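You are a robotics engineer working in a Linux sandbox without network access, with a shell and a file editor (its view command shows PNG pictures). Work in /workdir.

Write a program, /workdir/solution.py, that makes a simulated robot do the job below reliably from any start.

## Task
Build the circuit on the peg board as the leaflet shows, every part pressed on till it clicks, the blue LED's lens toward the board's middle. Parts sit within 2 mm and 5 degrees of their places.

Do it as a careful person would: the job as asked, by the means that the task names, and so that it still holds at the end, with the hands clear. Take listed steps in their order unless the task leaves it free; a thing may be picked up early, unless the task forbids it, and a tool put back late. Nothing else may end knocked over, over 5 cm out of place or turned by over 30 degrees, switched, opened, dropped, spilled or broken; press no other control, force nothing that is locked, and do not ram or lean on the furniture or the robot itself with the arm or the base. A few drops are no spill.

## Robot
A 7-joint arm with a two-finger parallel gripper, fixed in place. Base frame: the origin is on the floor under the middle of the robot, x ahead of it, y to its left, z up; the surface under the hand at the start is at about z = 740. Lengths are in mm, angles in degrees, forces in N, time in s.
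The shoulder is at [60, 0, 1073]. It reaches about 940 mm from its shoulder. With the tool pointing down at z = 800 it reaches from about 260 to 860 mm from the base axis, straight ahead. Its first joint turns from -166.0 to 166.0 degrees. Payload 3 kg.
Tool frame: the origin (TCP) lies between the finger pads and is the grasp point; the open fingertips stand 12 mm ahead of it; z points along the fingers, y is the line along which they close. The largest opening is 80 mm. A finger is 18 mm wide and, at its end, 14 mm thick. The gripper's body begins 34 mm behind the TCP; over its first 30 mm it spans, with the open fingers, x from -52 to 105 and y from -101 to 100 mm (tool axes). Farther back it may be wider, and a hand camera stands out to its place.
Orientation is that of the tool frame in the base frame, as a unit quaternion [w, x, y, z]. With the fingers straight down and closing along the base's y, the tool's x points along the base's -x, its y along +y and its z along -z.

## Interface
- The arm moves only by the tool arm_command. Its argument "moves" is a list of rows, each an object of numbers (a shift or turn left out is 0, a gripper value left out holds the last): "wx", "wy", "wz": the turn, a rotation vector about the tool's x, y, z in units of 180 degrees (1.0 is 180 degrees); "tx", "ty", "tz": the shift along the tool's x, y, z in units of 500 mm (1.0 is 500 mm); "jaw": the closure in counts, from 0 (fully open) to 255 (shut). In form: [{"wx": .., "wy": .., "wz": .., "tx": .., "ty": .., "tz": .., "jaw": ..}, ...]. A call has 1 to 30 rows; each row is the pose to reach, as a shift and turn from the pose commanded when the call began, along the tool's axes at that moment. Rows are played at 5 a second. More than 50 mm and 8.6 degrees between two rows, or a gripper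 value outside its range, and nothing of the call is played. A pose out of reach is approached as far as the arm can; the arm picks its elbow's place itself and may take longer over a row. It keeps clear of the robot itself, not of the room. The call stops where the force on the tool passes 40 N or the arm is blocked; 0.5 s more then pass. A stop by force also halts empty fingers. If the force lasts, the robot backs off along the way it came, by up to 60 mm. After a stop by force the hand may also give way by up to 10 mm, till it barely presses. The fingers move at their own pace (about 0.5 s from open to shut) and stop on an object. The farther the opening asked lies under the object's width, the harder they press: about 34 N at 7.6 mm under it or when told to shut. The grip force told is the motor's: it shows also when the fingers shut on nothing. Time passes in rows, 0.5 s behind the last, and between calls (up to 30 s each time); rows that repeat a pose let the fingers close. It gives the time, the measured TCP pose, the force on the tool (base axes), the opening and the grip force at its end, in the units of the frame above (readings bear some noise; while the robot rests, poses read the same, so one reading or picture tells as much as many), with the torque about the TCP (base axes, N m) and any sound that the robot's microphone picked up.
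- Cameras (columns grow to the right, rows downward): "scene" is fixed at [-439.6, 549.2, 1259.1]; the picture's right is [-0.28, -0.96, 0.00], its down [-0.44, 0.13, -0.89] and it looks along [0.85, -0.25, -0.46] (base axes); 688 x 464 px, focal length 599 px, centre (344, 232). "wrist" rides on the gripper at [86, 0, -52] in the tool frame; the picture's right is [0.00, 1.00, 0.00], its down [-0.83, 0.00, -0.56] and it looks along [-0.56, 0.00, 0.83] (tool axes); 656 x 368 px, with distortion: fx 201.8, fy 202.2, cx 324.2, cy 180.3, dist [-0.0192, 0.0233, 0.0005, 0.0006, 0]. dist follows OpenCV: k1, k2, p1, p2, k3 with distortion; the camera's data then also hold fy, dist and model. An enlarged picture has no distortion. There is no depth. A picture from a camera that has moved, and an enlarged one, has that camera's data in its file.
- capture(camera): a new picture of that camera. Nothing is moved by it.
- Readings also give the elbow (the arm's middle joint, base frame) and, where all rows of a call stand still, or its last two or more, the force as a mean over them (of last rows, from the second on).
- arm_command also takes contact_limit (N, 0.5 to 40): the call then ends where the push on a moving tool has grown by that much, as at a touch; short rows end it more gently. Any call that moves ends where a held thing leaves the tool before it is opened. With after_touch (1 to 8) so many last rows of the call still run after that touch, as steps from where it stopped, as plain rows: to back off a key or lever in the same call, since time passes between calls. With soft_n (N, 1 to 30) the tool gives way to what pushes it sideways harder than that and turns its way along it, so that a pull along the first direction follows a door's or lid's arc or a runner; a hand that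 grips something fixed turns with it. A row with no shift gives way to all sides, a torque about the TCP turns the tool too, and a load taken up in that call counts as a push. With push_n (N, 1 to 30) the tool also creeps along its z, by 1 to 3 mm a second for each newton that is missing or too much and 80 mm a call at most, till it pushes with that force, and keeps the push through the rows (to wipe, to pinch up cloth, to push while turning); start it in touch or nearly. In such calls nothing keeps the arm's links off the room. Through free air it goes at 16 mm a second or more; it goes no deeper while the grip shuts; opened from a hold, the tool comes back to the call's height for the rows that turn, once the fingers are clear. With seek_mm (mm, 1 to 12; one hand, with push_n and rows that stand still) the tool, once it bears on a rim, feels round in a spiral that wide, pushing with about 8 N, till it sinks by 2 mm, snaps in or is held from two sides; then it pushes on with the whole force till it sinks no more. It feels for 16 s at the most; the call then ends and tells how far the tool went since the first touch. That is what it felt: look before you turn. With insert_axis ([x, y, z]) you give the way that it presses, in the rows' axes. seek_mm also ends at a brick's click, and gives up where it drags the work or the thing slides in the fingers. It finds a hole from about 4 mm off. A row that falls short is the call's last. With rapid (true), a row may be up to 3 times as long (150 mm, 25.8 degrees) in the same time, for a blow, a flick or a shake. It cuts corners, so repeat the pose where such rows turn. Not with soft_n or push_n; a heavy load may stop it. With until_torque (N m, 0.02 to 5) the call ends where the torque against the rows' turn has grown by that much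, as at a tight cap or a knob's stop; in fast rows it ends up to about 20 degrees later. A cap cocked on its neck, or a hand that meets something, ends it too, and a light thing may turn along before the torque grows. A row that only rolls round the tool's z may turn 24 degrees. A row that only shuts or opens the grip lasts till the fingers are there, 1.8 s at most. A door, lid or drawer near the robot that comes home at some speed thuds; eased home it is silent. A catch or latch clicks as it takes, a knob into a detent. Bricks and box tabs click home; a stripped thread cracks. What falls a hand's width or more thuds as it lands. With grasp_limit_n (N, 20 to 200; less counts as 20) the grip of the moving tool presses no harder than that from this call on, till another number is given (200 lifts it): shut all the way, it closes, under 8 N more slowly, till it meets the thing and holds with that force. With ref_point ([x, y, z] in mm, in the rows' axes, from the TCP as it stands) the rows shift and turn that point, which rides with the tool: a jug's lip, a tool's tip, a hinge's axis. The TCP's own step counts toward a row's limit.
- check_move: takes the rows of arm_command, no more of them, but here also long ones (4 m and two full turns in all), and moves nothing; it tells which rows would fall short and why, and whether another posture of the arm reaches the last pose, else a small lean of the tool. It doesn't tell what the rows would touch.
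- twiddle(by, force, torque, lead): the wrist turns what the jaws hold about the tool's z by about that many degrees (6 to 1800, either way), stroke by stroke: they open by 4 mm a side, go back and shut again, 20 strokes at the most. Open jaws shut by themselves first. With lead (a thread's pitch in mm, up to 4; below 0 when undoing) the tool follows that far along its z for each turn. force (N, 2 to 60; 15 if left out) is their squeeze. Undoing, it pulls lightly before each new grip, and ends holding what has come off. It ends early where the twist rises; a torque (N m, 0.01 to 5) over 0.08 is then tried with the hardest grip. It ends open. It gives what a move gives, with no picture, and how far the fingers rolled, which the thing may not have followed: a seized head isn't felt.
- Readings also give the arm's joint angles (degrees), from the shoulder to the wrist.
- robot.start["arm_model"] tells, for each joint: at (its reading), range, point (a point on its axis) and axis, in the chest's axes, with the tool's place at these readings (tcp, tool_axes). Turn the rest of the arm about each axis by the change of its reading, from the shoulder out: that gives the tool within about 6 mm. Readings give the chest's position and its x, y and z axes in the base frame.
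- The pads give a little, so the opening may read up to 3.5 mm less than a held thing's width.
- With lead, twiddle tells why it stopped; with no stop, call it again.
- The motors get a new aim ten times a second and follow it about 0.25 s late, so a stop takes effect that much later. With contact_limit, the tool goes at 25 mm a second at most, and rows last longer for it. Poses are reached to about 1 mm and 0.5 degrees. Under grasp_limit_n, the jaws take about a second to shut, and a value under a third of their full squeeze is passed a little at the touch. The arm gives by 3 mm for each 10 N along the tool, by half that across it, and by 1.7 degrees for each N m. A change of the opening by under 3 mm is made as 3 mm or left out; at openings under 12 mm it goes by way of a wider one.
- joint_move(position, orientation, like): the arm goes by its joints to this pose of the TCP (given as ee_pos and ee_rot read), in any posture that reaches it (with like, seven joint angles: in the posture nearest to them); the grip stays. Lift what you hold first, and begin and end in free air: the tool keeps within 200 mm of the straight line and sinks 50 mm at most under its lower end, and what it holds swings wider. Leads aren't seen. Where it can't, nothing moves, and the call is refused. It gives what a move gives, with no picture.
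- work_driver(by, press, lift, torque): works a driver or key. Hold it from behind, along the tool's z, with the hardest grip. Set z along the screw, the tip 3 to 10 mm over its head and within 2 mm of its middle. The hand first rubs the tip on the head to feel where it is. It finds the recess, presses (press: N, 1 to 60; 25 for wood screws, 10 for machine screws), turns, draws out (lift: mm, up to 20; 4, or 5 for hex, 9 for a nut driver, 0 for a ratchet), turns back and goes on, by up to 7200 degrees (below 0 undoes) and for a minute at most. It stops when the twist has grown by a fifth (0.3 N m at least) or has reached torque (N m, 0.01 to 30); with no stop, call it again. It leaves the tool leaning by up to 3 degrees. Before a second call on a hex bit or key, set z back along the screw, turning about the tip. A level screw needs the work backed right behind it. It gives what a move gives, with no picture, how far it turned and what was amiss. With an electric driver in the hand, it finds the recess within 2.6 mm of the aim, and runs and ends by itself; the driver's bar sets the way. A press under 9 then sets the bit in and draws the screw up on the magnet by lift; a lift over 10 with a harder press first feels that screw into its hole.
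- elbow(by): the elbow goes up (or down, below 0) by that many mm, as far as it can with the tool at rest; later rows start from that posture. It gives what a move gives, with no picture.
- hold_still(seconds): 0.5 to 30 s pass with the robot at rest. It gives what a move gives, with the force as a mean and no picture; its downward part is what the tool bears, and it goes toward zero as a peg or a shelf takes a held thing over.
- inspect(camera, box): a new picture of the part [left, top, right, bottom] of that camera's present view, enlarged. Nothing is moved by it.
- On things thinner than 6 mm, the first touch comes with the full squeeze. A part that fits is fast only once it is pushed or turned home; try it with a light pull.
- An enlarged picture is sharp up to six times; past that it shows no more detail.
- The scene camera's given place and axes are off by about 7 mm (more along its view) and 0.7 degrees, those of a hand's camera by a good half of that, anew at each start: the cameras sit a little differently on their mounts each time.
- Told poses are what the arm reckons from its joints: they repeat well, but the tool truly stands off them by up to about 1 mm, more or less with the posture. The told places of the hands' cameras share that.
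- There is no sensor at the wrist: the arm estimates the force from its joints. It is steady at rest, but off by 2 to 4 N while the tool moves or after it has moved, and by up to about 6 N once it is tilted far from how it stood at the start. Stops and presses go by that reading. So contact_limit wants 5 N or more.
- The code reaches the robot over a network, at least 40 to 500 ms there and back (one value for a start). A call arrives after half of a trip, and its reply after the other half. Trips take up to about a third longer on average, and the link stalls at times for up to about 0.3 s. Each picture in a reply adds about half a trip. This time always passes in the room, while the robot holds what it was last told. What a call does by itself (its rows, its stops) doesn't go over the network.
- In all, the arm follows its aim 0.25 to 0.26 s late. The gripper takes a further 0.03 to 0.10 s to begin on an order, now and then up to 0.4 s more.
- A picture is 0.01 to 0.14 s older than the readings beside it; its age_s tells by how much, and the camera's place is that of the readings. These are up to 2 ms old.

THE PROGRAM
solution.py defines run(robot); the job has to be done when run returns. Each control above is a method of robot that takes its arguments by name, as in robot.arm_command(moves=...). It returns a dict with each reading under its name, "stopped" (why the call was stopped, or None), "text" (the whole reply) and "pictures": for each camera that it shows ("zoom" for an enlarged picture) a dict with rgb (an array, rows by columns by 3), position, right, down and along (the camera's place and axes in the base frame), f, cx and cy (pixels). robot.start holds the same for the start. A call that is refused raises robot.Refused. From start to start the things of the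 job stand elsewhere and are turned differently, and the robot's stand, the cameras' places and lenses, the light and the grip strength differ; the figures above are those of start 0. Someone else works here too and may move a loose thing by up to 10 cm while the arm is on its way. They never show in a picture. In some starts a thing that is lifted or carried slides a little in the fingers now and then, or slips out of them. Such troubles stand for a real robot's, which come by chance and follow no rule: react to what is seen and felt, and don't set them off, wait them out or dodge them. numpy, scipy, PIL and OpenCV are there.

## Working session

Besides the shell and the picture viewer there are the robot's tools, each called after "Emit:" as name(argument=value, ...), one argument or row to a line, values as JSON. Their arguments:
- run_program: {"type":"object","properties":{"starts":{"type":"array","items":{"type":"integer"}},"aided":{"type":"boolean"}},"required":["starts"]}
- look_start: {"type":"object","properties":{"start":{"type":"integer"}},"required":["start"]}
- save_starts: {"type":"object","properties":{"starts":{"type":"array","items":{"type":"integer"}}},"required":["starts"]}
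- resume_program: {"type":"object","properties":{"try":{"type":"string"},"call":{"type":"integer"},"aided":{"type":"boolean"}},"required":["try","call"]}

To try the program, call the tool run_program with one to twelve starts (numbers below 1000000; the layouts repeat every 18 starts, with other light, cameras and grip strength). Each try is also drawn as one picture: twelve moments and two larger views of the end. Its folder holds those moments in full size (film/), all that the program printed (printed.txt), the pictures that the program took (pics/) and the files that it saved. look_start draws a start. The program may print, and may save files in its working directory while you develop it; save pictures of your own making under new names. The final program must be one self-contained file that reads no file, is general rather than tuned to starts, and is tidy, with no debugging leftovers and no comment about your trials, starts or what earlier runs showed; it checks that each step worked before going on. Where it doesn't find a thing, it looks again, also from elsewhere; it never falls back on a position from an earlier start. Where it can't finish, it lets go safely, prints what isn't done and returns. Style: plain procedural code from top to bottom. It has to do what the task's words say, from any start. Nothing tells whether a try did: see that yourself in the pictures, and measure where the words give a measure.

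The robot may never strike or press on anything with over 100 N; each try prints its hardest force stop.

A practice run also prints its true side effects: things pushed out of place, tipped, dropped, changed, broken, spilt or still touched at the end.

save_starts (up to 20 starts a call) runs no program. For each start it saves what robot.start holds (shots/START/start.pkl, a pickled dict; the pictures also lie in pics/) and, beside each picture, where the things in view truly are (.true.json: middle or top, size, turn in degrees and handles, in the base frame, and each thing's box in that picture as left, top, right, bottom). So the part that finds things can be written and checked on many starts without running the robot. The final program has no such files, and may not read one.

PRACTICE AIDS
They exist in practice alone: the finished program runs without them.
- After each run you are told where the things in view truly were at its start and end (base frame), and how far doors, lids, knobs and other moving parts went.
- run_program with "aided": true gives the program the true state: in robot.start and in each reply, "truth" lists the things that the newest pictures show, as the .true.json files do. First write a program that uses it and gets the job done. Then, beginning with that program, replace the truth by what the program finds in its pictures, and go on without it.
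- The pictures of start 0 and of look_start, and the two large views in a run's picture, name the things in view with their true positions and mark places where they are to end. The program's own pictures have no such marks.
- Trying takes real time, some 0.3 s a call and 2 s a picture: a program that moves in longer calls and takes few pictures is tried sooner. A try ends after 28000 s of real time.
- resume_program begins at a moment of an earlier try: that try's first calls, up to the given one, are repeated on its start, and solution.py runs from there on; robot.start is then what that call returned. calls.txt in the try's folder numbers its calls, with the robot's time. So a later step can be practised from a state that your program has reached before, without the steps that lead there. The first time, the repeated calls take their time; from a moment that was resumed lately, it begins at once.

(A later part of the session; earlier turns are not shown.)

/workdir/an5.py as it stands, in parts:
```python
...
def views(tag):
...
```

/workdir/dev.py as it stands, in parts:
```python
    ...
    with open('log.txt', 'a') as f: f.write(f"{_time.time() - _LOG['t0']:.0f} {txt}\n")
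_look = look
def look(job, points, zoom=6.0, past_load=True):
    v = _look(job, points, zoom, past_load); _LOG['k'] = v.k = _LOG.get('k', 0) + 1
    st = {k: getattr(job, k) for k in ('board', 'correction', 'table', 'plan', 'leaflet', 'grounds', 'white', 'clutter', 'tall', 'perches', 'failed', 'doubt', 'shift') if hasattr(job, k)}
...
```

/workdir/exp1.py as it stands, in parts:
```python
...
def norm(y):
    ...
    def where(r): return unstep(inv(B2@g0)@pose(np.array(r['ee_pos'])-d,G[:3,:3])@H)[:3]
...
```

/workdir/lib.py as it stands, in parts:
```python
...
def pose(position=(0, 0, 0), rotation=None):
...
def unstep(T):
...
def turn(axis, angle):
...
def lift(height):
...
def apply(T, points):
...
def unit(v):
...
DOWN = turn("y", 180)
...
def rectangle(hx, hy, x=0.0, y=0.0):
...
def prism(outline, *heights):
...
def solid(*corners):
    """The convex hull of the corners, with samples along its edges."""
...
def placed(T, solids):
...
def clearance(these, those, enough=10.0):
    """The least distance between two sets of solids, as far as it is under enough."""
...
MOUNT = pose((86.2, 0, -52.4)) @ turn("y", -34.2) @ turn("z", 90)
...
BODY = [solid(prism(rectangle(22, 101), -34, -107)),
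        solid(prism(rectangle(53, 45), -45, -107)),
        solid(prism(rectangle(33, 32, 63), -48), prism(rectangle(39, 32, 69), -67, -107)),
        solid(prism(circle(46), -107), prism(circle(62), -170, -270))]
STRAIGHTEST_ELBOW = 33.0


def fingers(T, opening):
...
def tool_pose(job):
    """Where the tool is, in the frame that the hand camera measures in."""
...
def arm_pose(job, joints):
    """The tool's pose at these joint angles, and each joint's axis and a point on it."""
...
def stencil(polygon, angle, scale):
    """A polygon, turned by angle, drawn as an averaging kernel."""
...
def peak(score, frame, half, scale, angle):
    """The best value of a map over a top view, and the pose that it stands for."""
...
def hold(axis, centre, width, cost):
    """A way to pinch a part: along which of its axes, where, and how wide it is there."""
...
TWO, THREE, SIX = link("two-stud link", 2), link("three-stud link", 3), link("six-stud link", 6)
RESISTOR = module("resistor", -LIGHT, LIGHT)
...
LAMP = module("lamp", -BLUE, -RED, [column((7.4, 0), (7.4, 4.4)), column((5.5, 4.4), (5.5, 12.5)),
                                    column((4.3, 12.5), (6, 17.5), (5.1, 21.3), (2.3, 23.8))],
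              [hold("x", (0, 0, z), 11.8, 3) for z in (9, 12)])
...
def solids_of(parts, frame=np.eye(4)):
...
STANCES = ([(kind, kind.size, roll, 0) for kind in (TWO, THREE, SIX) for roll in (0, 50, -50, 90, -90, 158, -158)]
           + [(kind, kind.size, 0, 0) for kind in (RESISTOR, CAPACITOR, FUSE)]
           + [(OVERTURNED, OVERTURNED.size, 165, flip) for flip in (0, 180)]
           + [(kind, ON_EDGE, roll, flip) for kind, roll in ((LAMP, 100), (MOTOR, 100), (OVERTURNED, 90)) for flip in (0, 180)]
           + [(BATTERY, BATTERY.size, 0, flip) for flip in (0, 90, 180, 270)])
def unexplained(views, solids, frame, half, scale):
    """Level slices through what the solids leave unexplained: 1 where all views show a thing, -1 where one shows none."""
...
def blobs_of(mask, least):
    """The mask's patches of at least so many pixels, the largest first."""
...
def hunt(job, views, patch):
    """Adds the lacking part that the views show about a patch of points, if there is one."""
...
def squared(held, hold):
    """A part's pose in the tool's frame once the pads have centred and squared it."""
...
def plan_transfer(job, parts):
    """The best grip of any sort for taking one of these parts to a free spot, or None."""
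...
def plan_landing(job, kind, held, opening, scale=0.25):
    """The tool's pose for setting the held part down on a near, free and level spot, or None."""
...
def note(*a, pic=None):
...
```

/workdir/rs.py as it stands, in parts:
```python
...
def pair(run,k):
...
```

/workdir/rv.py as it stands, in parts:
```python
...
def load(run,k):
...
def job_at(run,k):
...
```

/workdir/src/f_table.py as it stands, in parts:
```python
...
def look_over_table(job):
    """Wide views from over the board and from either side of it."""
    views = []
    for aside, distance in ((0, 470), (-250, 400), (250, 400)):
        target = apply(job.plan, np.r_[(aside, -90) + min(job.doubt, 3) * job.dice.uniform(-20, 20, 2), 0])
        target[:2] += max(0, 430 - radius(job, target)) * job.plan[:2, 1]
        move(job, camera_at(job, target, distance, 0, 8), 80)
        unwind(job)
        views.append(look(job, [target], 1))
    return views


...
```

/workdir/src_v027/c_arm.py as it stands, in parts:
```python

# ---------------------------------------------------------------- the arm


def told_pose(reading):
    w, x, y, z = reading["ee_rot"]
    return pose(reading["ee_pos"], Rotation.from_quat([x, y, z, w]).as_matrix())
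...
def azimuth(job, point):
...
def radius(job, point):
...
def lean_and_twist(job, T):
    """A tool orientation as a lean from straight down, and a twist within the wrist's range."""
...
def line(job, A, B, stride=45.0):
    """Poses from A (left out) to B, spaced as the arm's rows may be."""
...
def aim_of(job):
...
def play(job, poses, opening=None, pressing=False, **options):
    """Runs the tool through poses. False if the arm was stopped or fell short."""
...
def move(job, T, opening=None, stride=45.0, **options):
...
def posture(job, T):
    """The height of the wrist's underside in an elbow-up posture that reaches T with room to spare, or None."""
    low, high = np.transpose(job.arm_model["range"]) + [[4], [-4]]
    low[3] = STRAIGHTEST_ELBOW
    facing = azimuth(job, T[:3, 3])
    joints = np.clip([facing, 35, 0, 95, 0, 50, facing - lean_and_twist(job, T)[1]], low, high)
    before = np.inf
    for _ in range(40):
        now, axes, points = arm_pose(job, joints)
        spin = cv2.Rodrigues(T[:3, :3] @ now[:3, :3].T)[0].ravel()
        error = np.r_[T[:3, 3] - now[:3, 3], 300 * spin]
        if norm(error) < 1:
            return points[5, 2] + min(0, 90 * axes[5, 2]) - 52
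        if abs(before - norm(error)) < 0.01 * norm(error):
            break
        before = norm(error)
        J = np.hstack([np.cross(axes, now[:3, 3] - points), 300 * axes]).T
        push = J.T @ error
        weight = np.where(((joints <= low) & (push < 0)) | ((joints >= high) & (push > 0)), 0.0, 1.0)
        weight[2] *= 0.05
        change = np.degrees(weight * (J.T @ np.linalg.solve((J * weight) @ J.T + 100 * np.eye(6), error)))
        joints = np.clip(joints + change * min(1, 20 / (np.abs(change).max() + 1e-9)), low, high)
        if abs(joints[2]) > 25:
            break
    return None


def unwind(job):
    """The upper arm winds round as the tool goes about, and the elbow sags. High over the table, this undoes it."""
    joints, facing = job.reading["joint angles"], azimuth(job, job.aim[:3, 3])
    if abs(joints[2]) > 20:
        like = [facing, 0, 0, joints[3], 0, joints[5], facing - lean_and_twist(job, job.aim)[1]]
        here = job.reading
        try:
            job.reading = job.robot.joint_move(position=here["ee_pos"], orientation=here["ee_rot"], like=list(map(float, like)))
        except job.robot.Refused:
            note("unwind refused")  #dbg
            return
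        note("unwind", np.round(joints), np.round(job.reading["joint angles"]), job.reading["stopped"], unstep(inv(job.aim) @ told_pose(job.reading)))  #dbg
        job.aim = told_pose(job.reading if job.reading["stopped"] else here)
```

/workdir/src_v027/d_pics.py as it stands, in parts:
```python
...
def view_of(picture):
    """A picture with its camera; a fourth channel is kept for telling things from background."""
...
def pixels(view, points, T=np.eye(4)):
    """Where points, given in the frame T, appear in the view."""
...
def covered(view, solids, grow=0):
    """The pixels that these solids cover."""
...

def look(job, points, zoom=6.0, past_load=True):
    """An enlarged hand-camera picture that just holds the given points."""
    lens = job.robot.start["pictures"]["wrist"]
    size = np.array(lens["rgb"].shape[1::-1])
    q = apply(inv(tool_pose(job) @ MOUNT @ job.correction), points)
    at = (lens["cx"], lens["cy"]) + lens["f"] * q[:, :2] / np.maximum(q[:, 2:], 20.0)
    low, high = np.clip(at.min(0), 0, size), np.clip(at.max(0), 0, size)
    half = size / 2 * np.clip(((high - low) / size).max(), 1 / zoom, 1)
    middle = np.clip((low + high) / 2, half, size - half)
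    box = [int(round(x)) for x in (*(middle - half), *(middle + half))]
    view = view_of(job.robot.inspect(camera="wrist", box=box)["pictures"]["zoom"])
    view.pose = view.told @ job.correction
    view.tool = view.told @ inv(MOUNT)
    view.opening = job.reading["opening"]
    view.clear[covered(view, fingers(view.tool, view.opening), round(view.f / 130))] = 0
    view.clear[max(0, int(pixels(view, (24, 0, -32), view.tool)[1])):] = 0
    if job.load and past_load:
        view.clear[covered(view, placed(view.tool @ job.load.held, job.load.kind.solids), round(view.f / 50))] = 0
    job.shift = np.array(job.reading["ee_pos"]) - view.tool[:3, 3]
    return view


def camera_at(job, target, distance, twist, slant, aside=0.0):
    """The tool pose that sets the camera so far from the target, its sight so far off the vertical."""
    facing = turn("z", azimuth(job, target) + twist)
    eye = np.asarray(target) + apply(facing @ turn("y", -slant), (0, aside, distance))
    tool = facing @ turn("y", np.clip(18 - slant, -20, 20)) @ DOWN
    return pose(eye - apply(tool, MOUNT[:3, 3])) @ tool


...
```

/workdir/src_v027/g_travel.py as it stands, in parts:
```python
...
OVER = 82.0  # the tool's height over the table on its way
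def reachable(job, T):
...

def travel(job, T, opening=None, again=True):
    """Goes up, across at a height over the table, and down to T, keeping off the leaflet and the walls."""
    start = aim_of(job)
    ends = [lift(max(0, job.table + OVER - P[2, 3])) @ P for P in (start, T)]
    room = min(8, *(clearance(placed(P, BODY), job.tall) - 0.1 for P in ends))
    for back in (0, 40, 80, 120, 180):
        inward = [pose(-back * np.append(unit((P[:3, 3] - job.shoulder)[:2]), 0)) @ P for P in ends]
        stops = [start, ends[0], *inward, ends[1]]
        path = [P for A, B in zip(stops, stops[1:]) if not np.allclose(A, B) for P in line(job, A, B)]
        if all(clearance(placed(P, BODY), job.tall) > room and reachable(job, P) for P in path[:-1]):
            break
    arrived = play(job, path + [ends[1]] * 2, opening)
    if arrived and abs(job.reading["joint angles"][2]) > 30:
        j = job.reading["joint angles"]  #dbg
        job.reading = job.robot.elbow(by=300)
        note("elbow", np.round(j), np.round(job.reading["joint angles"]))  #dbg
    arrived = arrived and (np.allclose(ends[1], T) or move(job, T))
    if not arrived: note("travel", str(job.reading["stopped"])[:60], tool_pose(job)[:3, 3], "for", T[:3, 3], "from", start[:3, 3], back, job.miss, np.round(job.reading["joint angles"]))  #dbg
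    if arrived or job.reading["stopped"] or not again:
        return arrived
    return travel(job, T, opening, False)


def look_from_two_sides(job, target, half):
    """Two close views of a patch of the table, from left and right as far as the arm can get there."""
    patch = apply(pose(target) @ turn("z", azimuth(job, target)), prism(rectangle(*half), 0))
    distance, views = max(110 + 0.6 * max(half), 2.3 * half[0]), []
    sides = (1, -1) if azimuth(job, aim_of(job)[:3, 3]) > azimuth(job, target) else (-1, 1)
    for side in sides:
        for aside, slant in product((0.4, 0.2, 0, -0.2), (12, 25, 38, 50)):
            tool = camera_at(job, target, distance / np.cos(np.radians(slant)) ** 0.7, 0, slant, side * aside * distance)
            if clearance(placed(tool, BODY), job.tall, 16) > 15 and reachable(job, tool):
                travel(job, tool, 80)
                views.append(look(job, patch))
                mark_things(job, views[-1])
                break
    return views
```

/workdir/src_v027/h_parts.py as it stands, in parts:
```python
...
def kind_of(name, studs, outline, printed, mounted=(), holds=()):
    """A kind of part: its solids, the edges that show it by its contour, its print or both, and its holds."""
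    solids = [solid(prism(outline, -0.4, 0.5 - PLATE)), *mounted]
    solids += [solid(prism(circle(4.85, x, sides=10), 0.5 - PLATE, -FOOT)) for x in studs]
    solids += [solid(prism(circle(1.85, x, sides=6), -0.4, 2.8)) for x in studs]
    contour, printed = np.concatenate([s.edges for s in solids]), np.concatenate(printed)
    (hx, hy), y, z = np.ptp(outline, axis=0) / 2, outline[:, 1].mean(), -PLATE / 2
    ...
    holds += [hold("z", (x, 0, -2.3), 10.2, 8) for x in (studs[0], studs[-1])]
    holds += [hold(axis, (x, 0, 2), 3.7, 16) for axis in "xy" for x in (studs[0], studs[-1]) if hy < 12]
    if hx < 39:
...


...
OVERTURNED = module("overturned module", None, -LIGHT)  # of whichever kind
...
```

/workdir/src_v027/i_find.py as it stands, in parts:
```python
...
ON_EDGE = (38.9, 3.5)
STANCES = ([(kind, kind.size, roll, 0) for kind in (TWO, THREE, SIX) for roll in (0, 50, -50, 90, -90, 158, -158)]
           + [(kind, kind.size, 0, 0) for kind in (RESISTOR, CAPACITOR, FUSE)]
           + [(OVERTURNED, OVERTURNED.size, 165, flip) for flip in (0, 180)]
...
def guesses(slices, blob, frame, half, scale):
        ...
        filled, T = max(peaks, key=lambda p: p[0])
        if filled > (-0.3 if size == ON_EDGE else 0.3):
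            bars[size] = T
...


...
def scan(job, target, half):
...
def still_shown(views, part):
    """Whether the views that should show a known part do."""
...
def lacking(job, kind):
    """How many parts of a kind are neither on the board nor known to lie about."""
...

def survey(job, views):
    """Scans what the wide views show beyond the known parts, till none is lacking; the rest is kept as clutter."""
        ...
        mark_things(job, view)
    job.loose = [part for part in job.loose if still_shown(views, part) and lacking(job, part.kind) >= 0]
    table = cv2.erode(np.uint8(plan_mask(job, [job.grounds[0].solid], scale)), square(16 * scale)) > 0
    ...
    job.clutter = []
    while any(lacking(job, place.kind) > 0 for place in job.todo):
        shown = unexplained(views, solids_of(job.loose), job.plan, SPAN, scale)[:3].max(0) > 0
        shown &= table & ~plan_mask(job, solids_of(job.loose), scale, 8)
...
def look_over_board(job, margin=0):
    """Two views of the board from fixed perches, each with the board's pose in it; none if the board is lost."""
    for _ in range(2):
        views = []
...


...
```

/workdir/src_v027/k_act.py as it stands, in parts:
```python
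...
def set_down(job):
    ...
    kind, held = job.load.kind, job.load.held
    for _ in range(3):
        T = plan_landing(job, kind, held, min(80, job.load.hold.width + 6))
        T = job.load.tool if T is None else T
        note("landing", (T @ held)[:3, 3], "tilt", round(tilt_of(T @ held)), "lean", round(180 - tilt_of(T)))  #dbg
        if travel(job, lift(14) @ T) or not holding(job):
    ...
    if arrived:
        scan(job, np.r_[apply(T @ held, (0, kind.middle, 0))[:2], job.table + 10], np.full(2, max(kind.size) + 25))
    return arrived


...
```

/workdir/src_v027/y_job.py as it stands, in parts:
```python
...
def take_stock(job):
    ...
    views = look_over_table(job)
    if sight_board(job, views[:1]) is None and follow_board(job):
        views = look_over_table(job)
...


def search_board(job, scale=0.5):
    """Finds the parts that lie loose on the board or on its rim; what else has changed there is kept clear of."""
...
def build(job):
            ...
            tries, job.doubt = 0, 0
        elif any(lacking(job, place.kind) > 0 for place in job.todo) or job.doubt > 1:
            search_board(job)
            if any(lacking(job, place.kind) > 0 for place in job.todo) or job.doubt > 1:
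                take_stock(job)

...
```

View /workdir/view/a.jpg

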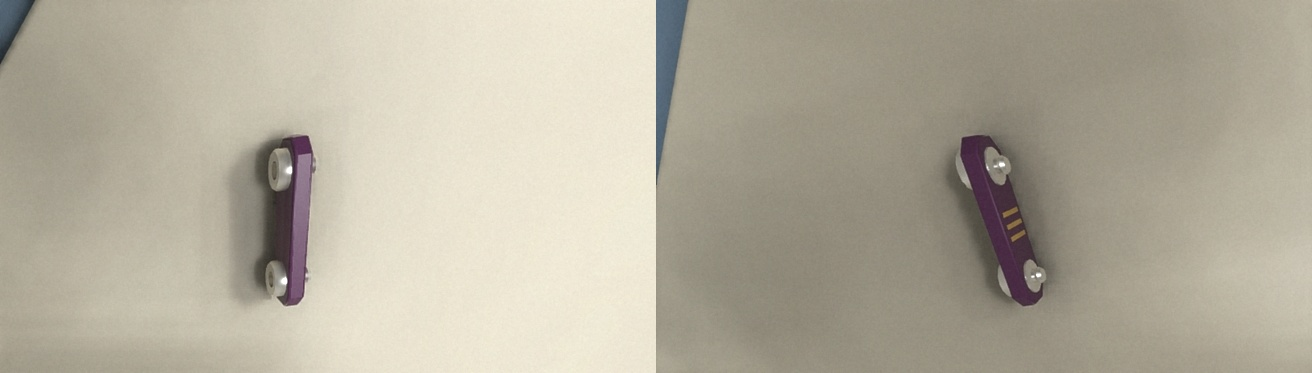

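```bash
cd /workdir && python - <<'E'
def sub(f,a,b,n=1):
    s=open(f).read(); assert s.count(a)>=1,(f,a); open(f,'w').write(s.replace(a,b) if n==0 else s.replace(a,b,n))
# pictures by box
f='src/d_pics.py'
s=open(f).read()
a=s.index('def look(job'); b=s.index('def camera_at')
s=s[:a]+'''def take_view(job, middle, zoom, past_load=True):
    """An enlarged hand-camera picture about a point that is given in parts of the whole picture's sides."""
    size = np.array(job.robot.start["pictures"]["wrist"]["rgb"].shape[1::-1])
    middle = np.clip(middle, 0.5 / zoom, 1 - 0.5 / zoom)
    box = [int(round(x)) for side in (-0.5, 0.5) for x in size * (middle + side / zoom)]
    view = view_of(job.robot.inspect(camera="wrist", box=box)["pictures"]["zoom"])
    view.pose = view.told @ job.correction
    view.tool = view.told @ inv(MOUNT)
    view.opening = job.reading["opening"]
    view.clear[covered(view, fingers(view.tool, view.opening), round(view.f / 130))] = 0
    view.clear[max(0, int(pixels(view, (24, 0, -32), view.tool)[1])):] = 0
    if job.load and past_load:
        view.clear[covered(view, placed(view.tool @ job.load.held, job.load.kind.solids), round(view.f / 50))] = 0
    job.shift = np.array(job.reading["ee_pos"]) - view.tool[:3, 3]
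    return view


def look(job, points, zoom=6.0, past_load=True):
    """An enlarged hand-camera picture that just holds the given points."""
    lens = job.robot.start["pictures"]["wrist"]
    q = apply(inv(tool_pose(job) @ MOUNT @ job.correction), points)
    at = (lens["cx"], lens["cy"]) + lens["f"] * q[:, :2] / np.maximum(q[:, 2:], 20.0)
    at = np.clip(at / lens["rgb"].shape[1::-1], 0, 1)
    return take_view(job, (at.min(0) + at.max(0)) / 2, 1 / max(np.ptp(at, axis=0).max(), 1 / zoom), past_load)


'''+s[b:]
open(f,'w').write(s)
sub('dev.py','''_look = look
def look(job, points, zoom=6.0, past_load=True):
    v = _look(job, points, zoom, past_load);''','''_take_view = take_view
def take_view(job, middle, zoom, past_load=True):
    v = _take_view(job, middle, zoom, past_load);''')
f='src/f_table.py'
sub(f,'''    """Wide views from over the board and from either side of it."""''','''    """Wide views from over the board and from either side of it, each in four enlarged quarters."""''')
sub(f,'''        views.append(look(job, [target], 1))
    return views''','''        views += [take_view(job, middle, 1.96) for middle in product((0, 1), repeat=2)]
    return views''')
sub('src/y_job.py','views[:1]) is None and follow','views[:4]) is None and follow')
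f='src/i_find.py'
sub(f,'if filled > (-0.3 if size == ON_EDGE else 0.3):','if filled > (-0.3 if size[1] < 7 else 0.3):')
sub(f,'''def survey(job, views):''','''def missing(job):
    """Whether a part is lacking that no overturned module can account for."""
    kinds = {place.kind.name: place.kind for place in job.todo}.values()
    return sum(max(0, lacking(job, kind)) for kind in kinds) > -lacking(job, OVERTURNED)


def survey(job, views):''')
sub(f,'''    while any(lacking(job, place.kind) > 0 for place in job.todo):
        shown''','''    while missing(job):
        shown''')
sub(f,'''if still_shown(views, part) and lacking(job, part.kind) >= 0]''','''if still_shown(views, part) and (part.kind is OVERTURNED or lacking(job, part.kind) >= 0)]''')
sub('src/y_job.py','''        elif any(lacking(job, place.kind) > 0 for place in job.todo) or job.doubt > 1:
            search_board(job)
            if any(lacking(job, place.kind) > 0 for place in job.todo) or job.doubt > 1:''','''        elif missing(job) or job.doubt > 1:
            search_board(job)
            if missing(job) or job.doubt > 1:''')
sub('src/h_parts.py','3.7, 16) for axis','3.7, 30) for axis')
E
grep -n "survey" src/*.py
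```

```text
src/i_find.py:149:def survey(job, views):
src/y_job.py:45:    survey(job, views)
src/y_job.py:48:        survey(job, views)
```

```bash
cd /workdir && python - <<'E'
def sub(f,a,b,n=1):
    s=open(f).read(); assert s.count(a)>=1,(f,a); open(f,'w').write(s.replace(a,b) if n==0 else s.replace(a,b,n))
sub('src/i_find.py','''if still_shown(views, part) and (part.kind is OVERTURNED or lacking(job, part.kind) >= 0)]''','''if still_shown(views, part) and lacking(job, part.kind) >= 0]''')
f='src/c_arm.py'
s=open(f).read()
a=s.index('def unwind(job)')
s=s[:a]+'''def by_joints(job, T):
    """Takes the arm by its joints to an easy, elbow-up posture at T. False if it cannot get there."""
    T, facing = pose(job.shift) @ T, azimuth(job, T[:3, 3])
    x, y, z, w = map(float, Rotation.from_matrix(T[:3, :3]).as_quat())
    like = [facing, 0, 0, 110, 0, 60, float(facing - lean_and_twist(job, T)[1])]
    joints = job.reading["joint angles"]  #dbg
    try:
        job.reading = job.robot.joint_move(position=T[:3, 3].tolist(), orientation=[w, x, y, z], like=like)
    except job.robot.Refused as why:  #dbg
        note("by joints refused", why)  #dbg
        return False  #dbg
    except job.robot.Refused:
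        return False
    note("by joints", np.round(joints), np.round(job.reading["joint angles"]), job.reading["stopped"], unstep(inv(T) @ told_pose(job.reading)))  #dbg
    job.aim = told_pose(job.reading) if job.reading["stopped"] else T
    return not job.reading["stopped"]


def unwind(job):
    """The upper arm winds round as the tool goes about, and the elbow sags. High over the table, this undoes it."""
    if abs(job.reading["joint angles"][2]) > 20:
        by_joints(job, aim_of(job))


def untangle(job):
    """Frees an arm that has run into the ends of its joints, by taking it high over the table."""
    move(job, lift(60) @ aim_of(job))
    facing = pose((*job.shoulder[:2], job.table + 250)) @ turn("z", azimuth(job, job.aim[:3, 3]))
    return any(by_joints(job, facing @ pose((reach, 0, 0)) @ DOWN) for reach in (450, 380, 520))
'''
s=s.replace('STRAIGHTEST_ELBOW = 33.0\n','')
s=s.replace('''    low, high = np.transpose(job.arm_model["range"]) + [[4], [-4]]
    low[3] = STRAIGHTEST_ELBOW
''','''    low, high = np.transpose(job.arm_model["range"]) + SPARE
''')
s=s.replace('''# ---------------------------------------------------------------- the arm

''','''# ---------------------------------------------------------------- the arm

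SPARE = np.array([(4, 4, 4, 27, 50, 12, 4), (-4, -4, -4, -14, -50, -4, -4)])  # kept free at the ends of each joint's range

''')
open(f,'w').write(s)
f='src/g_travel.py'
s=open(f).read()
a=s.index('def travel('); b=s.index('def look_from_two_sides')
s=s[:a]+'''def route(job, start, end):
    """The plainest way between two poses on which the hand and its load stay clear and within reach, or nearly so."""
    carried = BODY + (placed(job.load.held, [solid(job.load.kind.corners)]) if job.load else [])
    corners = np.vstack([s.corners for s in carried])
    room = min(8, *(clearance(placed(P, carried), job.tall) - 0.1 for P in (start, end)))
    floor = min(job.table + 62, *(apply(P, corners)[:, 2].min() - 2 for P in (start, end)))
    ways = []
    for back, up, level in sorted(product((0, 40, 80, 120, 180), (0, 50), (0, 1)), key=lambda way: np.dot(way, (1, 1, 70))):
        stops = [pose((*-back * unit((P[:3, 3] - job.shoulder)[:2]), up)) @ P for P in (start, end)]
        if level:
            stops = [pose(P[:3, 3]) @ turn("z", lean_and_twist(job, P)[1]) @ DOWN for P in stops]
        way = [P for A, B in zip([start] + stops, stops + [end]) if not np.allclose(A, B) for P in line(job, A, B)]
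        hits = [clearance(placed(P, carried), job.tall) < room or apply(P, corners)[:, 2].min() < floor for P in way[:-1]]
        ways.append((5 * sum(hits) + sum(not reachable(job, P) for P in way[:-1]), way))
        if not ways[-1][0]:
            break
    if len(ways) > 1: note("route", back, up, level, min(w[0] for w in ways))  #dbg
    return min(ways, key=lambda way: way[0])[1]


def travel(job, T, opening=None):
    """Goes up, across at a height over the table, and down to T. False if it did not get there."""
    for again in (True, False):
        start = aim_of(job)
        up, over = (lift(max(0, job.table + OVER - P[2, 3])) @ P for P in (start, T))
        path = ([] if np.allclose(start, up) else line(job, start, up)) + route(job, up, over)
        arrived = play(job, path + [over] * 2, opening)
        if arrived and abs(job.reading["joint angles"][2]) > 30:
            j = job.reading["joint angles"]  #dbg
            job.reading = job.robot.elbow(by=300)
            note("elbow", np.round(j), np.round(job.reading["joint angles"]))  #dbg
        if arrived and (np.allclose(over, T) or move(job, T)):
            return True
        note("travel", str(job.reading["stopped"])[:60], tool_pose(job)[:3, 3], "for", T[:3, 3], "from", start[:3, 3], job.miss, np.round(job.reading["joint angles"]))  #dbg
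        if job.reading["stopped"]:
            break
        miss = unstep(inv(over) @ tool_pose(job))
        if not arrived and (norm(miss[:3]) > 20 or norm(miss[3:]) > 8):
            untangle(job)
    return False


'''+s[b:]
s=s.replace("for again in (True, False):","for _ in range(2):")
open(f,'w').write(s)
f='src/k_act.py'
sub(f,'''    for _ in range(3):
        T = plan_landing(job, kind, held, min(80, job.load.hold.width + 6))
        T = job.load.tool if T is None else T
''','''    for spare in (2, 1, 0):
        T = plan_landing(job, kind, held, min(80, job.load.hold.width + 6)) if spare else None
        T = job.load.tool if T is None else T
''')
sub(f,'''        scan(job, np.r_[apply(T @ held, (0, kind.middle, 0))[:2], job.table + 10], np.full(2, max(kind.size) + 25))
''','''        known, patch = len(job.loose), prism(apply(T @ held, kind.corners)[:, :2], job.table)
        views = scan(job, (patch.min(0) + patch.max(0)) / 2 + (0, 0, 10), np.full(2, max(kind.size) + 25))
        if len(job.loose) == known:
            hunt(job, views, patch)
''')
E
./mk.sh; cat > t41.py <<'E'
from rv import *
import time
job,v=job_at('027_start31',248)
start=lift(822.35-v.tool[2,3])@v.tool@np.eye(4); start[:3,3]=(696.03,266.7,822.35)
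job.aim=start
job7,_=job_at('027_start31',247)
lamp=[p for p in job7.loose if p.kind is LAMP][0]
g=plan_transfer(job7,[lamp]); print(g.tool.round(2), g.cost, g.hold)
g.held=held=squared(inv(g.tool)@lamp.pose,g.hold); job.load=g
t=time.time();T=plan_landing(job,LAMP,held,g.hold.width+6);print(time.time()-t)
print(T.round(2), lean_and_twist(job,start), lean_and_twist(job,T), azimuth(job,start[:3,3]),azimuth(job,T[:3,3]), radius(job,T[:3,3]))
ends = [lift(max(0, job.table + OVER - P[2, 3])) @ P for P in (start, T)]
t=time.time();w=route(job,*ends);print(time.time()-t,len(w))
for r in range(250,420,20):
    print(r,[posture(job,pose((60+r,0,755))@turn('y',-l)@DOWN) is not None for l in (-30,-15,0,15,30,45,58)])
for r in range(420,900,60):
    print(r,[posture(job,pose((60+r,0,755))@turn('y',-l)@DOWN) is not None for l in (-58,-45,-30,-15,0,15,30,45,58)])
E
rm -f log.txt; python t41.py; cat log.txt
```

```text
[[ -0.68  -0.55   0.48 694.67]
 [ -0.47   0.84   0.29 265.46]
 [ -0.56  -0.03  -0.83 763.83]
 [  0.     0.     0.     1.  ]] 7.074330362230729 namespace(axis=array([1., 0., 0.]), centre=array([ 0.,  0., 12.]), width=11.8, cost=3)
0.5314140319824219
[[  0.53   0.09   0.85 132.99]
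 [  0.05  -1.     0.08 712.41]
 [  0.85  -0.    -0.53 765.06]
 [  0.     0.     0.     1.  ]] (array([ 17.16, -29.21,   0.  ]), 33.75933369744553) (array([  5.18, -57.87,   0.  ]), 185.11136652173582) 22.761378155534054 84.14421015994023 716.3466837767035
0.1497516632080078 27
250 [True, False, True, False, False, False, False]
270 [True, False, False, False, False, False, False]
290 [True, False, False, False, False, False, False]
310 [True, True, True, False, False, False, False]
330 [True, True, True, False, False, False, False]
350 [True, True, False, False, False, False, False]
370 [True, True, True, False, False, False, False]
390 [True, True, True, False, False, False, False]
410 [True, True, True, True, False, False, False]
420 [True, True, True, True, True, True, False, False, False]
480 [True, True, True, True, True, True, False, False, False]
540 [True, True, True, True, True, True, False, False, False]
600 [False, True, True, True, True, True, True, False, False]
660 [False, False, True, True, True, True, True, False, False]
720 [False, False, False, True, True, True, True, False, False]
780 [False, False, False, False, True, True, True, True, False]
840 [False, False, False, False, False, True, True, True, False]
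2 route 0 50 0 0
```

```bash
cd /workdir && cat > t46.py <<'E'
from rv import *
job,v=job_at('027_start31',248)
def ref(T):
    low, high = np.transpose(job.arm_model["range"]); low=low+0; high=high+0
    low[2],high[2]=-25,25
    facing = azimuth(job, T[:3, 3])
    j0=np.clip([facing, 35, 0, 95, 0, 50, facing - lean_and_twist(job, T)[1]], low+1, high-1)
    def f(j):
        now=arm_pose(job,j)[0]; return np.r_[T[:3,3]-now[:3,3],300*cv2.Rodrigues(T[:3,:3]@now[:3,:3].T)[0].ravel(),0.01*j[2]]
    r=least_squares(f,j0,bounds=(low,high)); return r.x.round().astype(int), round(norm(r.fun),1)
for r,l,tw in ((250,0,0),(290,0,0),(350,0,0),(420,0,0),(420,30,0),(480,30,0),(540,30,0),(660,45,0),(720,45,0),(720,58,0),(720,58,101),(780,58,0),(840,58,0)):
    T=pose((60+r,0,755))@turn('y',-l)@turn('z',tw)@DOWN
    print(r,l,tw,posture(job,T),ref(T))
print(job.arm_model)
E
python t46.py
```

```text
250 0 0 909.2077060029089 (array([ 11,  19,   7, 160, 111,  -2, -93]), np.float64(0.1))
290 0 0 None (array([ 22,  19,  -4, 161,  82,   1, -64]), np.float64(0.0))
350 0 0 None (array([ 15,  20,  -5, 159,  41,   2, -31]), np.float64(0.0))
420 0 0 909.7233619178401 (array([-32,  27,  23, 146, -47,  14,  35]), np.float64(0.2))
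420 30 0 None (array([  0,  30,   0, 157,   0, -33,   0]), np.float64(27.3))
480 30 0 None (array([  0,  35,   0, 149,   0, -33,   0]), np.float64(5.9))
540 30 0 None (array([  0,  38,   0, 139,   0, -27,   0]), np.float64(0.0))
660 45 0 None (array([  0,  52,   0, 117,   0, -33,   0]), np.float64(4.8))
720 45 0 None (array([  0,  57,  -1, 104,  -1, -26,   1]), np.float64(0.0))
720 58 0 None (array([  0,  61,   0, 100,   0, -33,   0]), np.float64(35.8))
720 58 101 None (array([   0,   61,    0,  100,    0,  -33, -101]), np.float64(35.8))
780 58 0 None (array([  0,  69,   0,  86,   0, -33,   0]), np.float64(2.6))
840 58 0 None (array([  1,  79,  -4,  65,  -3, -22,   6]), np.float64(0.0))
{'at': array([ 73.94,  -5.96,   0.95, 122.78,   0.1 ,  63.16,  74.78]), 'range': array([[-164.,  164.],
       [ -99.,   99.],
       [-164.,  164.],
       [   6.,  174.],
       [-164.,  164.],
       [ -33.,  179.],
       [-209.,  119.]]), 'point': array([[ 60. ,   0. ,   0. ],
       [ 60. ,   0. ,   0. ],
       [ 50.9, -31.5, 314.3],
       [ 72.3,  47.7, 322.9],
       [171.6, 414.4, 223.2],
       [171.6, 414.4, 223.2],
       [194.6, 499.4, 116.2]]), 'axis': array([[ 0.  ,  0.  ,  1.  ],
       [-0.96,  0.28,  0.  ],
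       [-0.03, -0.1 ,  0.99],
       [-0.97,  0.26, -0.  ],
       [ 0.23,  0.86, -0.45],
       [-0.97,  0.26, -0.  ],
       [ 0.  ,  0.  , -1.  ]]), 'slides': array([False, False, False, False, False, False, False]), 'tcp': array([194.6, 499.4,  16.2]), 'tool_axes': array([[-1., -0., -0.],
       [-0.,  1.,  0.],
       [ 0.,  0., -1.]])}
```

```bash
cd /workdir && sed -i 's/SPARE = np.array(\[(4, 4, 4, 27, 50, 12, 4), (-4, -4, -4, -14, -50, -4, -4)\])  # kept free at the ends of each joint.s range/SPARE = np.array([(4, 4, 4, 27, 50, 7, 4), (-4, -4, -4, -6, -50, -4, -4)])  # left unused at the ends of the joints'"'"' ranges/' src/c_arm.py && grep -n SPARE src/c_arm.py && ./mk.sh && cat exp16.py reg.py
```

```text
5:SPARE = np.array([(4, 4, 4, 27, 50, 7, 4), (-4, -4, -4, -6, -50, -4, -4)])  # left unused at the ends of the joints' ranges
110:    low, high = np.transpose(job.arm_model["range"]) + SPARE


# top grips, then parts are thrown about so that they lie on edge or on their backs, then the usual build
def run(robot):
    job = new_job(robot)
    prepare(job)
    rng = np.random.default_rng(int(abs(robot.start['pictures']['scene']['position'][0]) * 1000))
    for kind, width in ((RESISTOR, 3.7), (CAPACITOR, 5.2), (THREE, 3.7), (FUSE, 6), (LED, 5.2)):
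        parts = [p for p in job.loose if p.kind is kind and tilt_of(p.pose) < 30]
        holds, kind.holds = kind.holds, [h for h in kind.holds if h.width == width]
        note('TOPGRIP', kind.name, transfer(job, parts) if parts else 'none'); kind.holds = holds
        if lacking(job, kind): take_stock(job)
    thrown = 0
    for part in sorted(job.loose, key=lambda p: rng.random()):
        ends = [h for h in part.kind.holds if h.axis[0] and h.width > 30]
        if not ends or part.kind is BATTERY or tilt_of(part.pose) > 8 or thrown >= 5: continue
        h = ends[0]; grip = None
        for side, lean in product((0, 180), (38, 30, -27)):
            T = pose(apply(part.pose, h.centre)) @ turn('z', heading(part.pose[:3, 0]) - 90 + side) @ DOWN @ turn('y', lean) @ lift(-12)
            opening = opening_for(job, part, h, T, obstacles(job, part))
            if opening: grip = SimpleNamespace(part=part, kind=part.kind, hold=h, tool=T, opening=opening); break
        if not grip: continue
        if not pick(job, grip): take_stock(job); continue
        spot = plan_landing(job, part.kind, grip.held, 80)
        for twist in sorted(range(0, 360, 20), key=lambda a: rng.random()):
            T = pose((*spot[:2, 3], job.table + rng.uniform(60, 75))) @ turn('z', twist) @ DOWN @ turn('y', -np.sign(lean) * rng.uniform(45, 65))
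            if reachable(job, T) and clearance(placed(T, BODY), obstacles(job)) > 5: break
        else:
            set_down(job); continue
        travel(job, T); set_jaws(job, 80); job.load = None; rise(job); thrown += 1
        note('THROWN', part.kind.name, T[:3, 3].round(), round(tilt_of(T @ grip.held)))
        take_stock(job)
    note('LOOSE', [(p.kind.name, round(tilt_of(p.pose))) for p in job.loose if tilt_of(p.pose) > 30])
    build(job)
    note('TODO', [p.name for p in job.todo])
"""regression of recorded scans: python reg.py RUN..."""
from rv import *
import ast
KINDS['overturned module']=OVERTURNED
for run in sys.argv[1:]:
    same=0
    for l in open(f'runs/{run}/scans.txt'):
        k,n,frame,half,found=ast.literal_eval(l)
        if n<2 or half==[180.0,140.0]: continue
        job,a=job_at(run,k); V=[a,load(run,k+1)[0]]
        for v in V: mark_things(job,v)
        m=len(job.loose); identify(job,V,np.array(frame),np.array(half))
        new=[(p.kind.name,round(tilt_of(p.pose))) for p in job.loose[m:]]
        A,B=sorted(found),sorted(new)
        if len(A)==len(B) and all(x[0]==y[0] and abs(x[1]-y[1])<4 for x,y in zip(A,B)): same+=1
        else: print(run,k,'was',[x for x in A if x not in B],'now',[x for x in B if x not in A],flush=True)
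    print(run,'same',same,flush=True)
```

```bash
cd /workdir && export OMP_NUM_THREADS=1 OPENBLAS_NUM_THREADS=1; time (timeout 560 python reg.py 027_start24 024_start27 023_start30 023_start34 > o0.txt 2>&1 & timeout 560 python reg.py 024_start31 027_start28 024_start35 > o1.txt 2>&1; wait); cat o0.txt o1.txt | cut -c1-200
```

```text
027_start24 72 was [] now [('two-stud link', 156)]
027_start24 78 was [] now [('two-stud link', 157)]
027_start24 86 was [] now [('two-stud link', 156)]
027_start24 102 was [] now [('two-stud link', 155)]
027_start24 108 was [] now [('two-stud link', 157)]
027_start24 118 was [] now [('two-stud link', 154)]
027_start24 124 was [] now [('two-stud link', 157)]
027_start24 136 was [] now [('two-stud link', 155)]
027_start24 142 was [] now [('two-stud link', 158)]
027_start24 154 was [] now [('two-stud link', 155)]
027_start24 162 was [] now [('two-stud link', 157)]
027_start24 198 was [] now [('two-stud link', 156)]
027_start24 204 was [] now [('two-stud link', 157)]
027_start24 231 was [] now [('two-stud link', 156)]
027_start24 235 was [] now [('two-stud link', 158)]
027_start24 251 was [] now [('two-stud link', 157)]
027_start24 300 was [] now [('two-stud link', 158)]
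027_start24 302 was [] now [('two-stud link', 157)]
027_start24 316 was [] now [('two-stud link', 156)]
027_start24 318 was [] now [('two-stud link', 157)]
027_start24 338 was [] now [('two-stud link', 155)]
027_start24 340 was [] now [('two-stud link', 157)]
027_start24 362 was [] now [('two-stud link', 157)]
027_start24 376 was [] now [('two-stud link', 155)]
027_start24 378 was [] now [('two-stud link', 157)]
027_start24 398 was [] now [('two-stud link', 157)]
027_start24 402 was [] now [('two-stud link', 158)]
027_start24 same 94
024_start27 same 23
023_start30 same 18
023_start34 same 14
024_start31 33 was [('lamp', 103)] now [('lamp', 93)]
024_start31 same 26
027_start28 same 77
024_start35 same 61
real	5m2.147s
user	8m48.425s
sys	0m1.184s
```

```bash
cd /workdir && python t30.py 027_start24:411; python t30.py 024_start31:101 | head -3; python rv.py 024_start31 88 104
```

```text
(-22, 55, 132, 'b') overturned module [145.6 580.9 750.2] (90, 96, (12, 24)) 99 -2.1
(-26, 53, 132, 'a') overturned module [145.5 580.9 750.2] (90, 96, (12, 24)) 99 -2.0
(-62, 32, 126, 'b') overturned module [149.3 580.6 750.3] (90, 85, (0, 24)) 83 -2.5
(-66, 32, 130, 'a') overturned module [148.7 580.5 750.2] (90, 85, (0, 24)) 86 -2.1
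(-75, 85, 245, 'b') lamp [143.4 580.7 754.5] (100, 96, (45, 104)) 99 0.7
(-83, 78, 239, 'b') motor [143.3 581.  754.7] (100, 95, (39, 99)) 99 0.0
(-85, 77, 239, 'a') motor [143.3 581.  754.7] (100, 95, (40, 99)) 99 0.1
(-97, 75, 247, 'a') lamp [144.4 580.8 752.3] (100, 96, (44, 104)) 99 -1.0
088 n 0 t 437 f 396 [286. 627. 872.] 10 7
089 n 0 t 440 f 398 [217. 610. 871.] 12 7
090 n 0 t 442 f 396 [355. 557. 872.] 12 7
091 n 0 t 444 f 352 [446. 426. 951.] 12 7
092 n 0 t 446 f 352 [531. 340. 951.] 12 7
093 n 0 t 448 f 205 [ 408.  288. 1139.] 12 7
094 n 0 t 451 f 205 [ 241.  495. 1070.] 12 7
095 n 0 t 454 f 205 [ 601.  113. 1070.] 12 7
096 n 0 t 460 f 469 [433. 601. 837.] 10 7
097 n 0 t 462 f 472 [326. 655. 837.] 10 7
098 n 0 t 465 f 350 [447. 425. 951.] 12 7
099 n 0 t 467 f 354 [532. 340. 951.] 12 7
100 n 0 t 469 f 205 [ 397.  320. 1139.] 12 7
101 n 0 t 472 f 205 [ 195.  519. 1070.] 12 7
102 n 0 t 477 f 205 [ 609.  120. 1069.] 12 7
103 n 0 t 482 f 452 [405. 638. 831.] 11 7
104 n 0 t 484 f 454 [301. 684. 831.] 11 7Traceback (most recent call last):
  File "/workdir/t30.py", line 6, in <module>
    blob=blobs_of(sl[:3].max(0)>0,37)[int(sys.argv[2]) if len(sys.argv)>2 else 0]
         ~~~~~~~~~~~~~~~~~~~~~~~~~~~~^^^^^^^^^^^^^^^^^^^^^^^^^^^^^^^^^^^^^^^^^^^^
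IndexError: list index out of range
```

View /workdir/view/a.jpg

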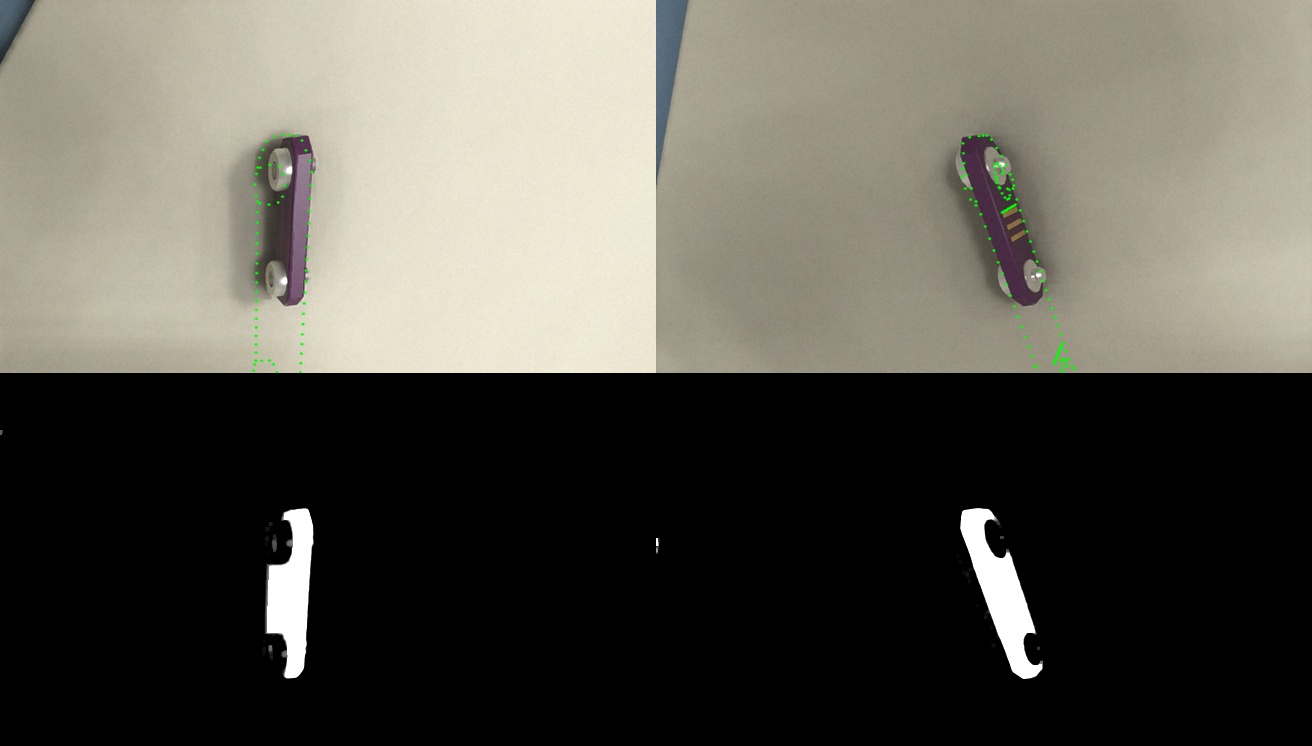

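```bash
cd /workdir && cat > t47.py <<'E'
from rs import *
run,k=sys.argv[1].split(':')
job,V,t=pair(run,int(k))
frame=pose((*t[:2],job.table)); half=np.full(2,85.); scale=.5
slices=unexplained(V,solids_of(job.loose),frame,half,.5)
blob=blobs_of(slices[:3].max(0)>0,37)[0]
print([(s[blob]>0).sum()*4 for s in slices], blob.sum()*4)
for size in {stance[1] for stance in STANCES}:
    shown, height = (slices[1:].max(0), 12) if size == ON_EDGE else (slices[:2].max(0), 8)
    peaks = [peak(np.where(blob, cv2.filter2D(shown, -1, stencil(rectangle(*size), angle, scale)), -1),
                      frame @ lift(height), half, scale, angle) for angle in range(0, 180, 5)]
    filled, T = max(peaks, key=lambda p: p[0]); print(size,filled,T[:3,3])
E
python t47.py 027_start24:411; grep -n "filled >" lib.py
```

```text
[np.int64(108), np.int64(140), np.int64(112), np.int64(48)] 248
(np.float64(21.1), np.float64(6.5)) -0.40469772 [147.34 563.46 748.93]
(np.float64(38.9), np.float64(11.1)) -0.5980686 [149.34 585.46 748.93]
(np.float64(38.6), np.float64(31.2)) -0.72129047 [149.34 585.46 748.93]
(38.9, 3.5) -0.07591516 [147.34 583.46 752.93]
(np.float64(35.1), np.float64(6.5)) -0.47920805 [149.34 585.46 748.93]
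(np.float64(77.1), np.float64(6.5)) -0.45940155 [149.34 577.46 748.93]
984:        if filled > (-0.3 if size[1] < 7 else 0.3):
```

```bash
cd /workdir && python - <<'E'
def sub(f,a,b,n=1):
    s=open(f).read(); assert s.count(a)>=1,(f,a); open(f,'w').write(s.replace(a,b) if n==0 else s.replace(a,b,n))
f='src/i_find.py'
sub(f,'''           + [(kind, kind.size, 0, 0) for kind in (RESISTOR''','''           + [(kind, (kind.size[0], 2), roll, 0) for kind in (TWO, THREE, SIX) for roll in (90, -90)]
           + [(kind, kind.size, 0, 0) for kind in (RESISTOR''')
sub(f,'if filled > (-0.3 if size[1] < 7 else 0.3):','if filled > (-0.3 if 3 < size[1] < 7 else 0.3):')
E
./mk.sh; python t47.py 027_start24:411;  python t30.py 027_start24:411 | head -4; python rs.py 027_start24:411 024_start31:89
```

```text
[np.int64(108), np.int64(140), np.int64(112), np.int64(48)] 248
(np.float64(21.1), np.float64(6.5)) -0.40469772 [147.34 563.46 748.93]
(np.float64(35.1), 2) -0.25471702 [149.34 585.46 748.93]
(np.float64(38.9), np.float64(11.1)) -0.5980686 [149.34 585.46 748.93]
(np.float64(38.6), np.float64(31.2)) -0.72129047 [149.34 585.46 748.93]
(np.float64(21.1), 2) 0.01769295 [147.34 563.46 748.93]
(38.9, 3.5) -0.07591516 [147.34 583.46 752.93]
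(np.float64(35.1), np.float64(6.5)) -0.47920805 [149.34 585.46 748.93]
(np.float64(77.1), np.float64(6.5)) -0.45940155 [149.34 577.46 748.93]
(np.float64(77.1), 2) -0.3331975 [147.34 573.46 748.93]
(-22, 55, 132, 'b') overturned module [145.6 580.9 750.2] (90, 96, (12, 24)) 99 -2.1
(-26, 53, 132, 'a') overturned module [145.5 580.9 750.2] (90, 96, (12, 24)) 99 -2.0
(-62, 32, 126, 'b') overturned module [149.3 580.6 750.3] (90, 85, (0, 24)) 83 -2.5
(-66, 32, 130, 'a') overturned module [148.7 580.5 750.2] (90, 85, (0, 24)) 86 -2.1
027_start24:411 []
024_start31:89 []
```

```bash
cd /workdir && sed -i 's/-0.3 if 3 < size\[1\] < 7 else/-0.3 if size[1] < 7 else/' src/i_find.py && ./mk.sh; python t30.py 027_start24:411 | head -4; grep -n "^(8[0-9]\|^(9[0-9]" runs/024_start31/scans.txt | cut -c1-70,140-300;  python rs.py 027_start24:411 024_start31:87 024_start31:89
```

```text
(54, 115, 176, 'a') two-stud link [143.4 563.  754.4] (90, 88, (68, 82)) 87 6.8
(54, 115, 176, 'b') two-stud link [143.5 563.  754.4] (90, 88, (68, 82)) 87 6.8
(18, 95, 172, 'a') two-stud link [147.5 562.9 754.1] (90, 93, (39, 80)) 91 6.6
(8, 90, 172, 'b') two-stud link [147.5 563.  754.1] (90, 93, (38, 80)) 91 6.5
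13:(80, 2, [[1.0, 0.0, 0.0, 266.596], [0.0, 1.0, 0.0, 546.86], [0.0, 03509862301], [])
14:(82, 2, [[0.705, 0.709, -0.001, 471.345], [-0.709, 0.705, -0.001, 3140.0], [])
15:(82, 2, [[0.705, 0.709, -0.001, 471.338], [-0.709, 0.705, -0.001, 3140.0], [])
16:(87, 2, [[1.0, 0.0, 0.0, 333.947], [0.0, 1.0, 0.0, 557.137], [0.0, 4065398201254], [('two-stud link', 1), ('two-stud link', 2)])
17:(89, 2, [[1.0, 0.0, 0.0, 270.747], [0.0, 1.0, 0.0, 545.196], [0.0, 3708498984761], [])
18:(91, 2, [[0.706, 0.709, -0.001, 471.233], [-0.709, 0.706, -0.001, 340.0], [])
19:(91, 2, [[0.706, 0.709, -0.001, 471.226], [-0.709, 0.706, -0.001, 3140.0], [])
20:(96, 2, [[1.0, 0.0, 0.0, 357.949], [0.0, 1.0, 0.0, 584.329], [0.0, 89732290393], [('two-stud link', 1), ('two-stud link', 3)])
21:(98, 2, [[0.706, 0.709, -0.001, 471.398], [-0.709, 0.706, -0.001, 3140.0], [])
22:(98, 2, [[0.706, 0.709, -0.001, 471.391], [-0.709, 0.706, -0.001, 3140.0], [])
027_start24:411 [('two-stud link', [143.0, 563.0, 754.0], 87)]
024_start31:87 [('two-stud link', [330.0, 615.0, 754.0], 1), ('two-stud link', [378.0, 552.0, 754.0], 2)]
024_start31:89 []
```

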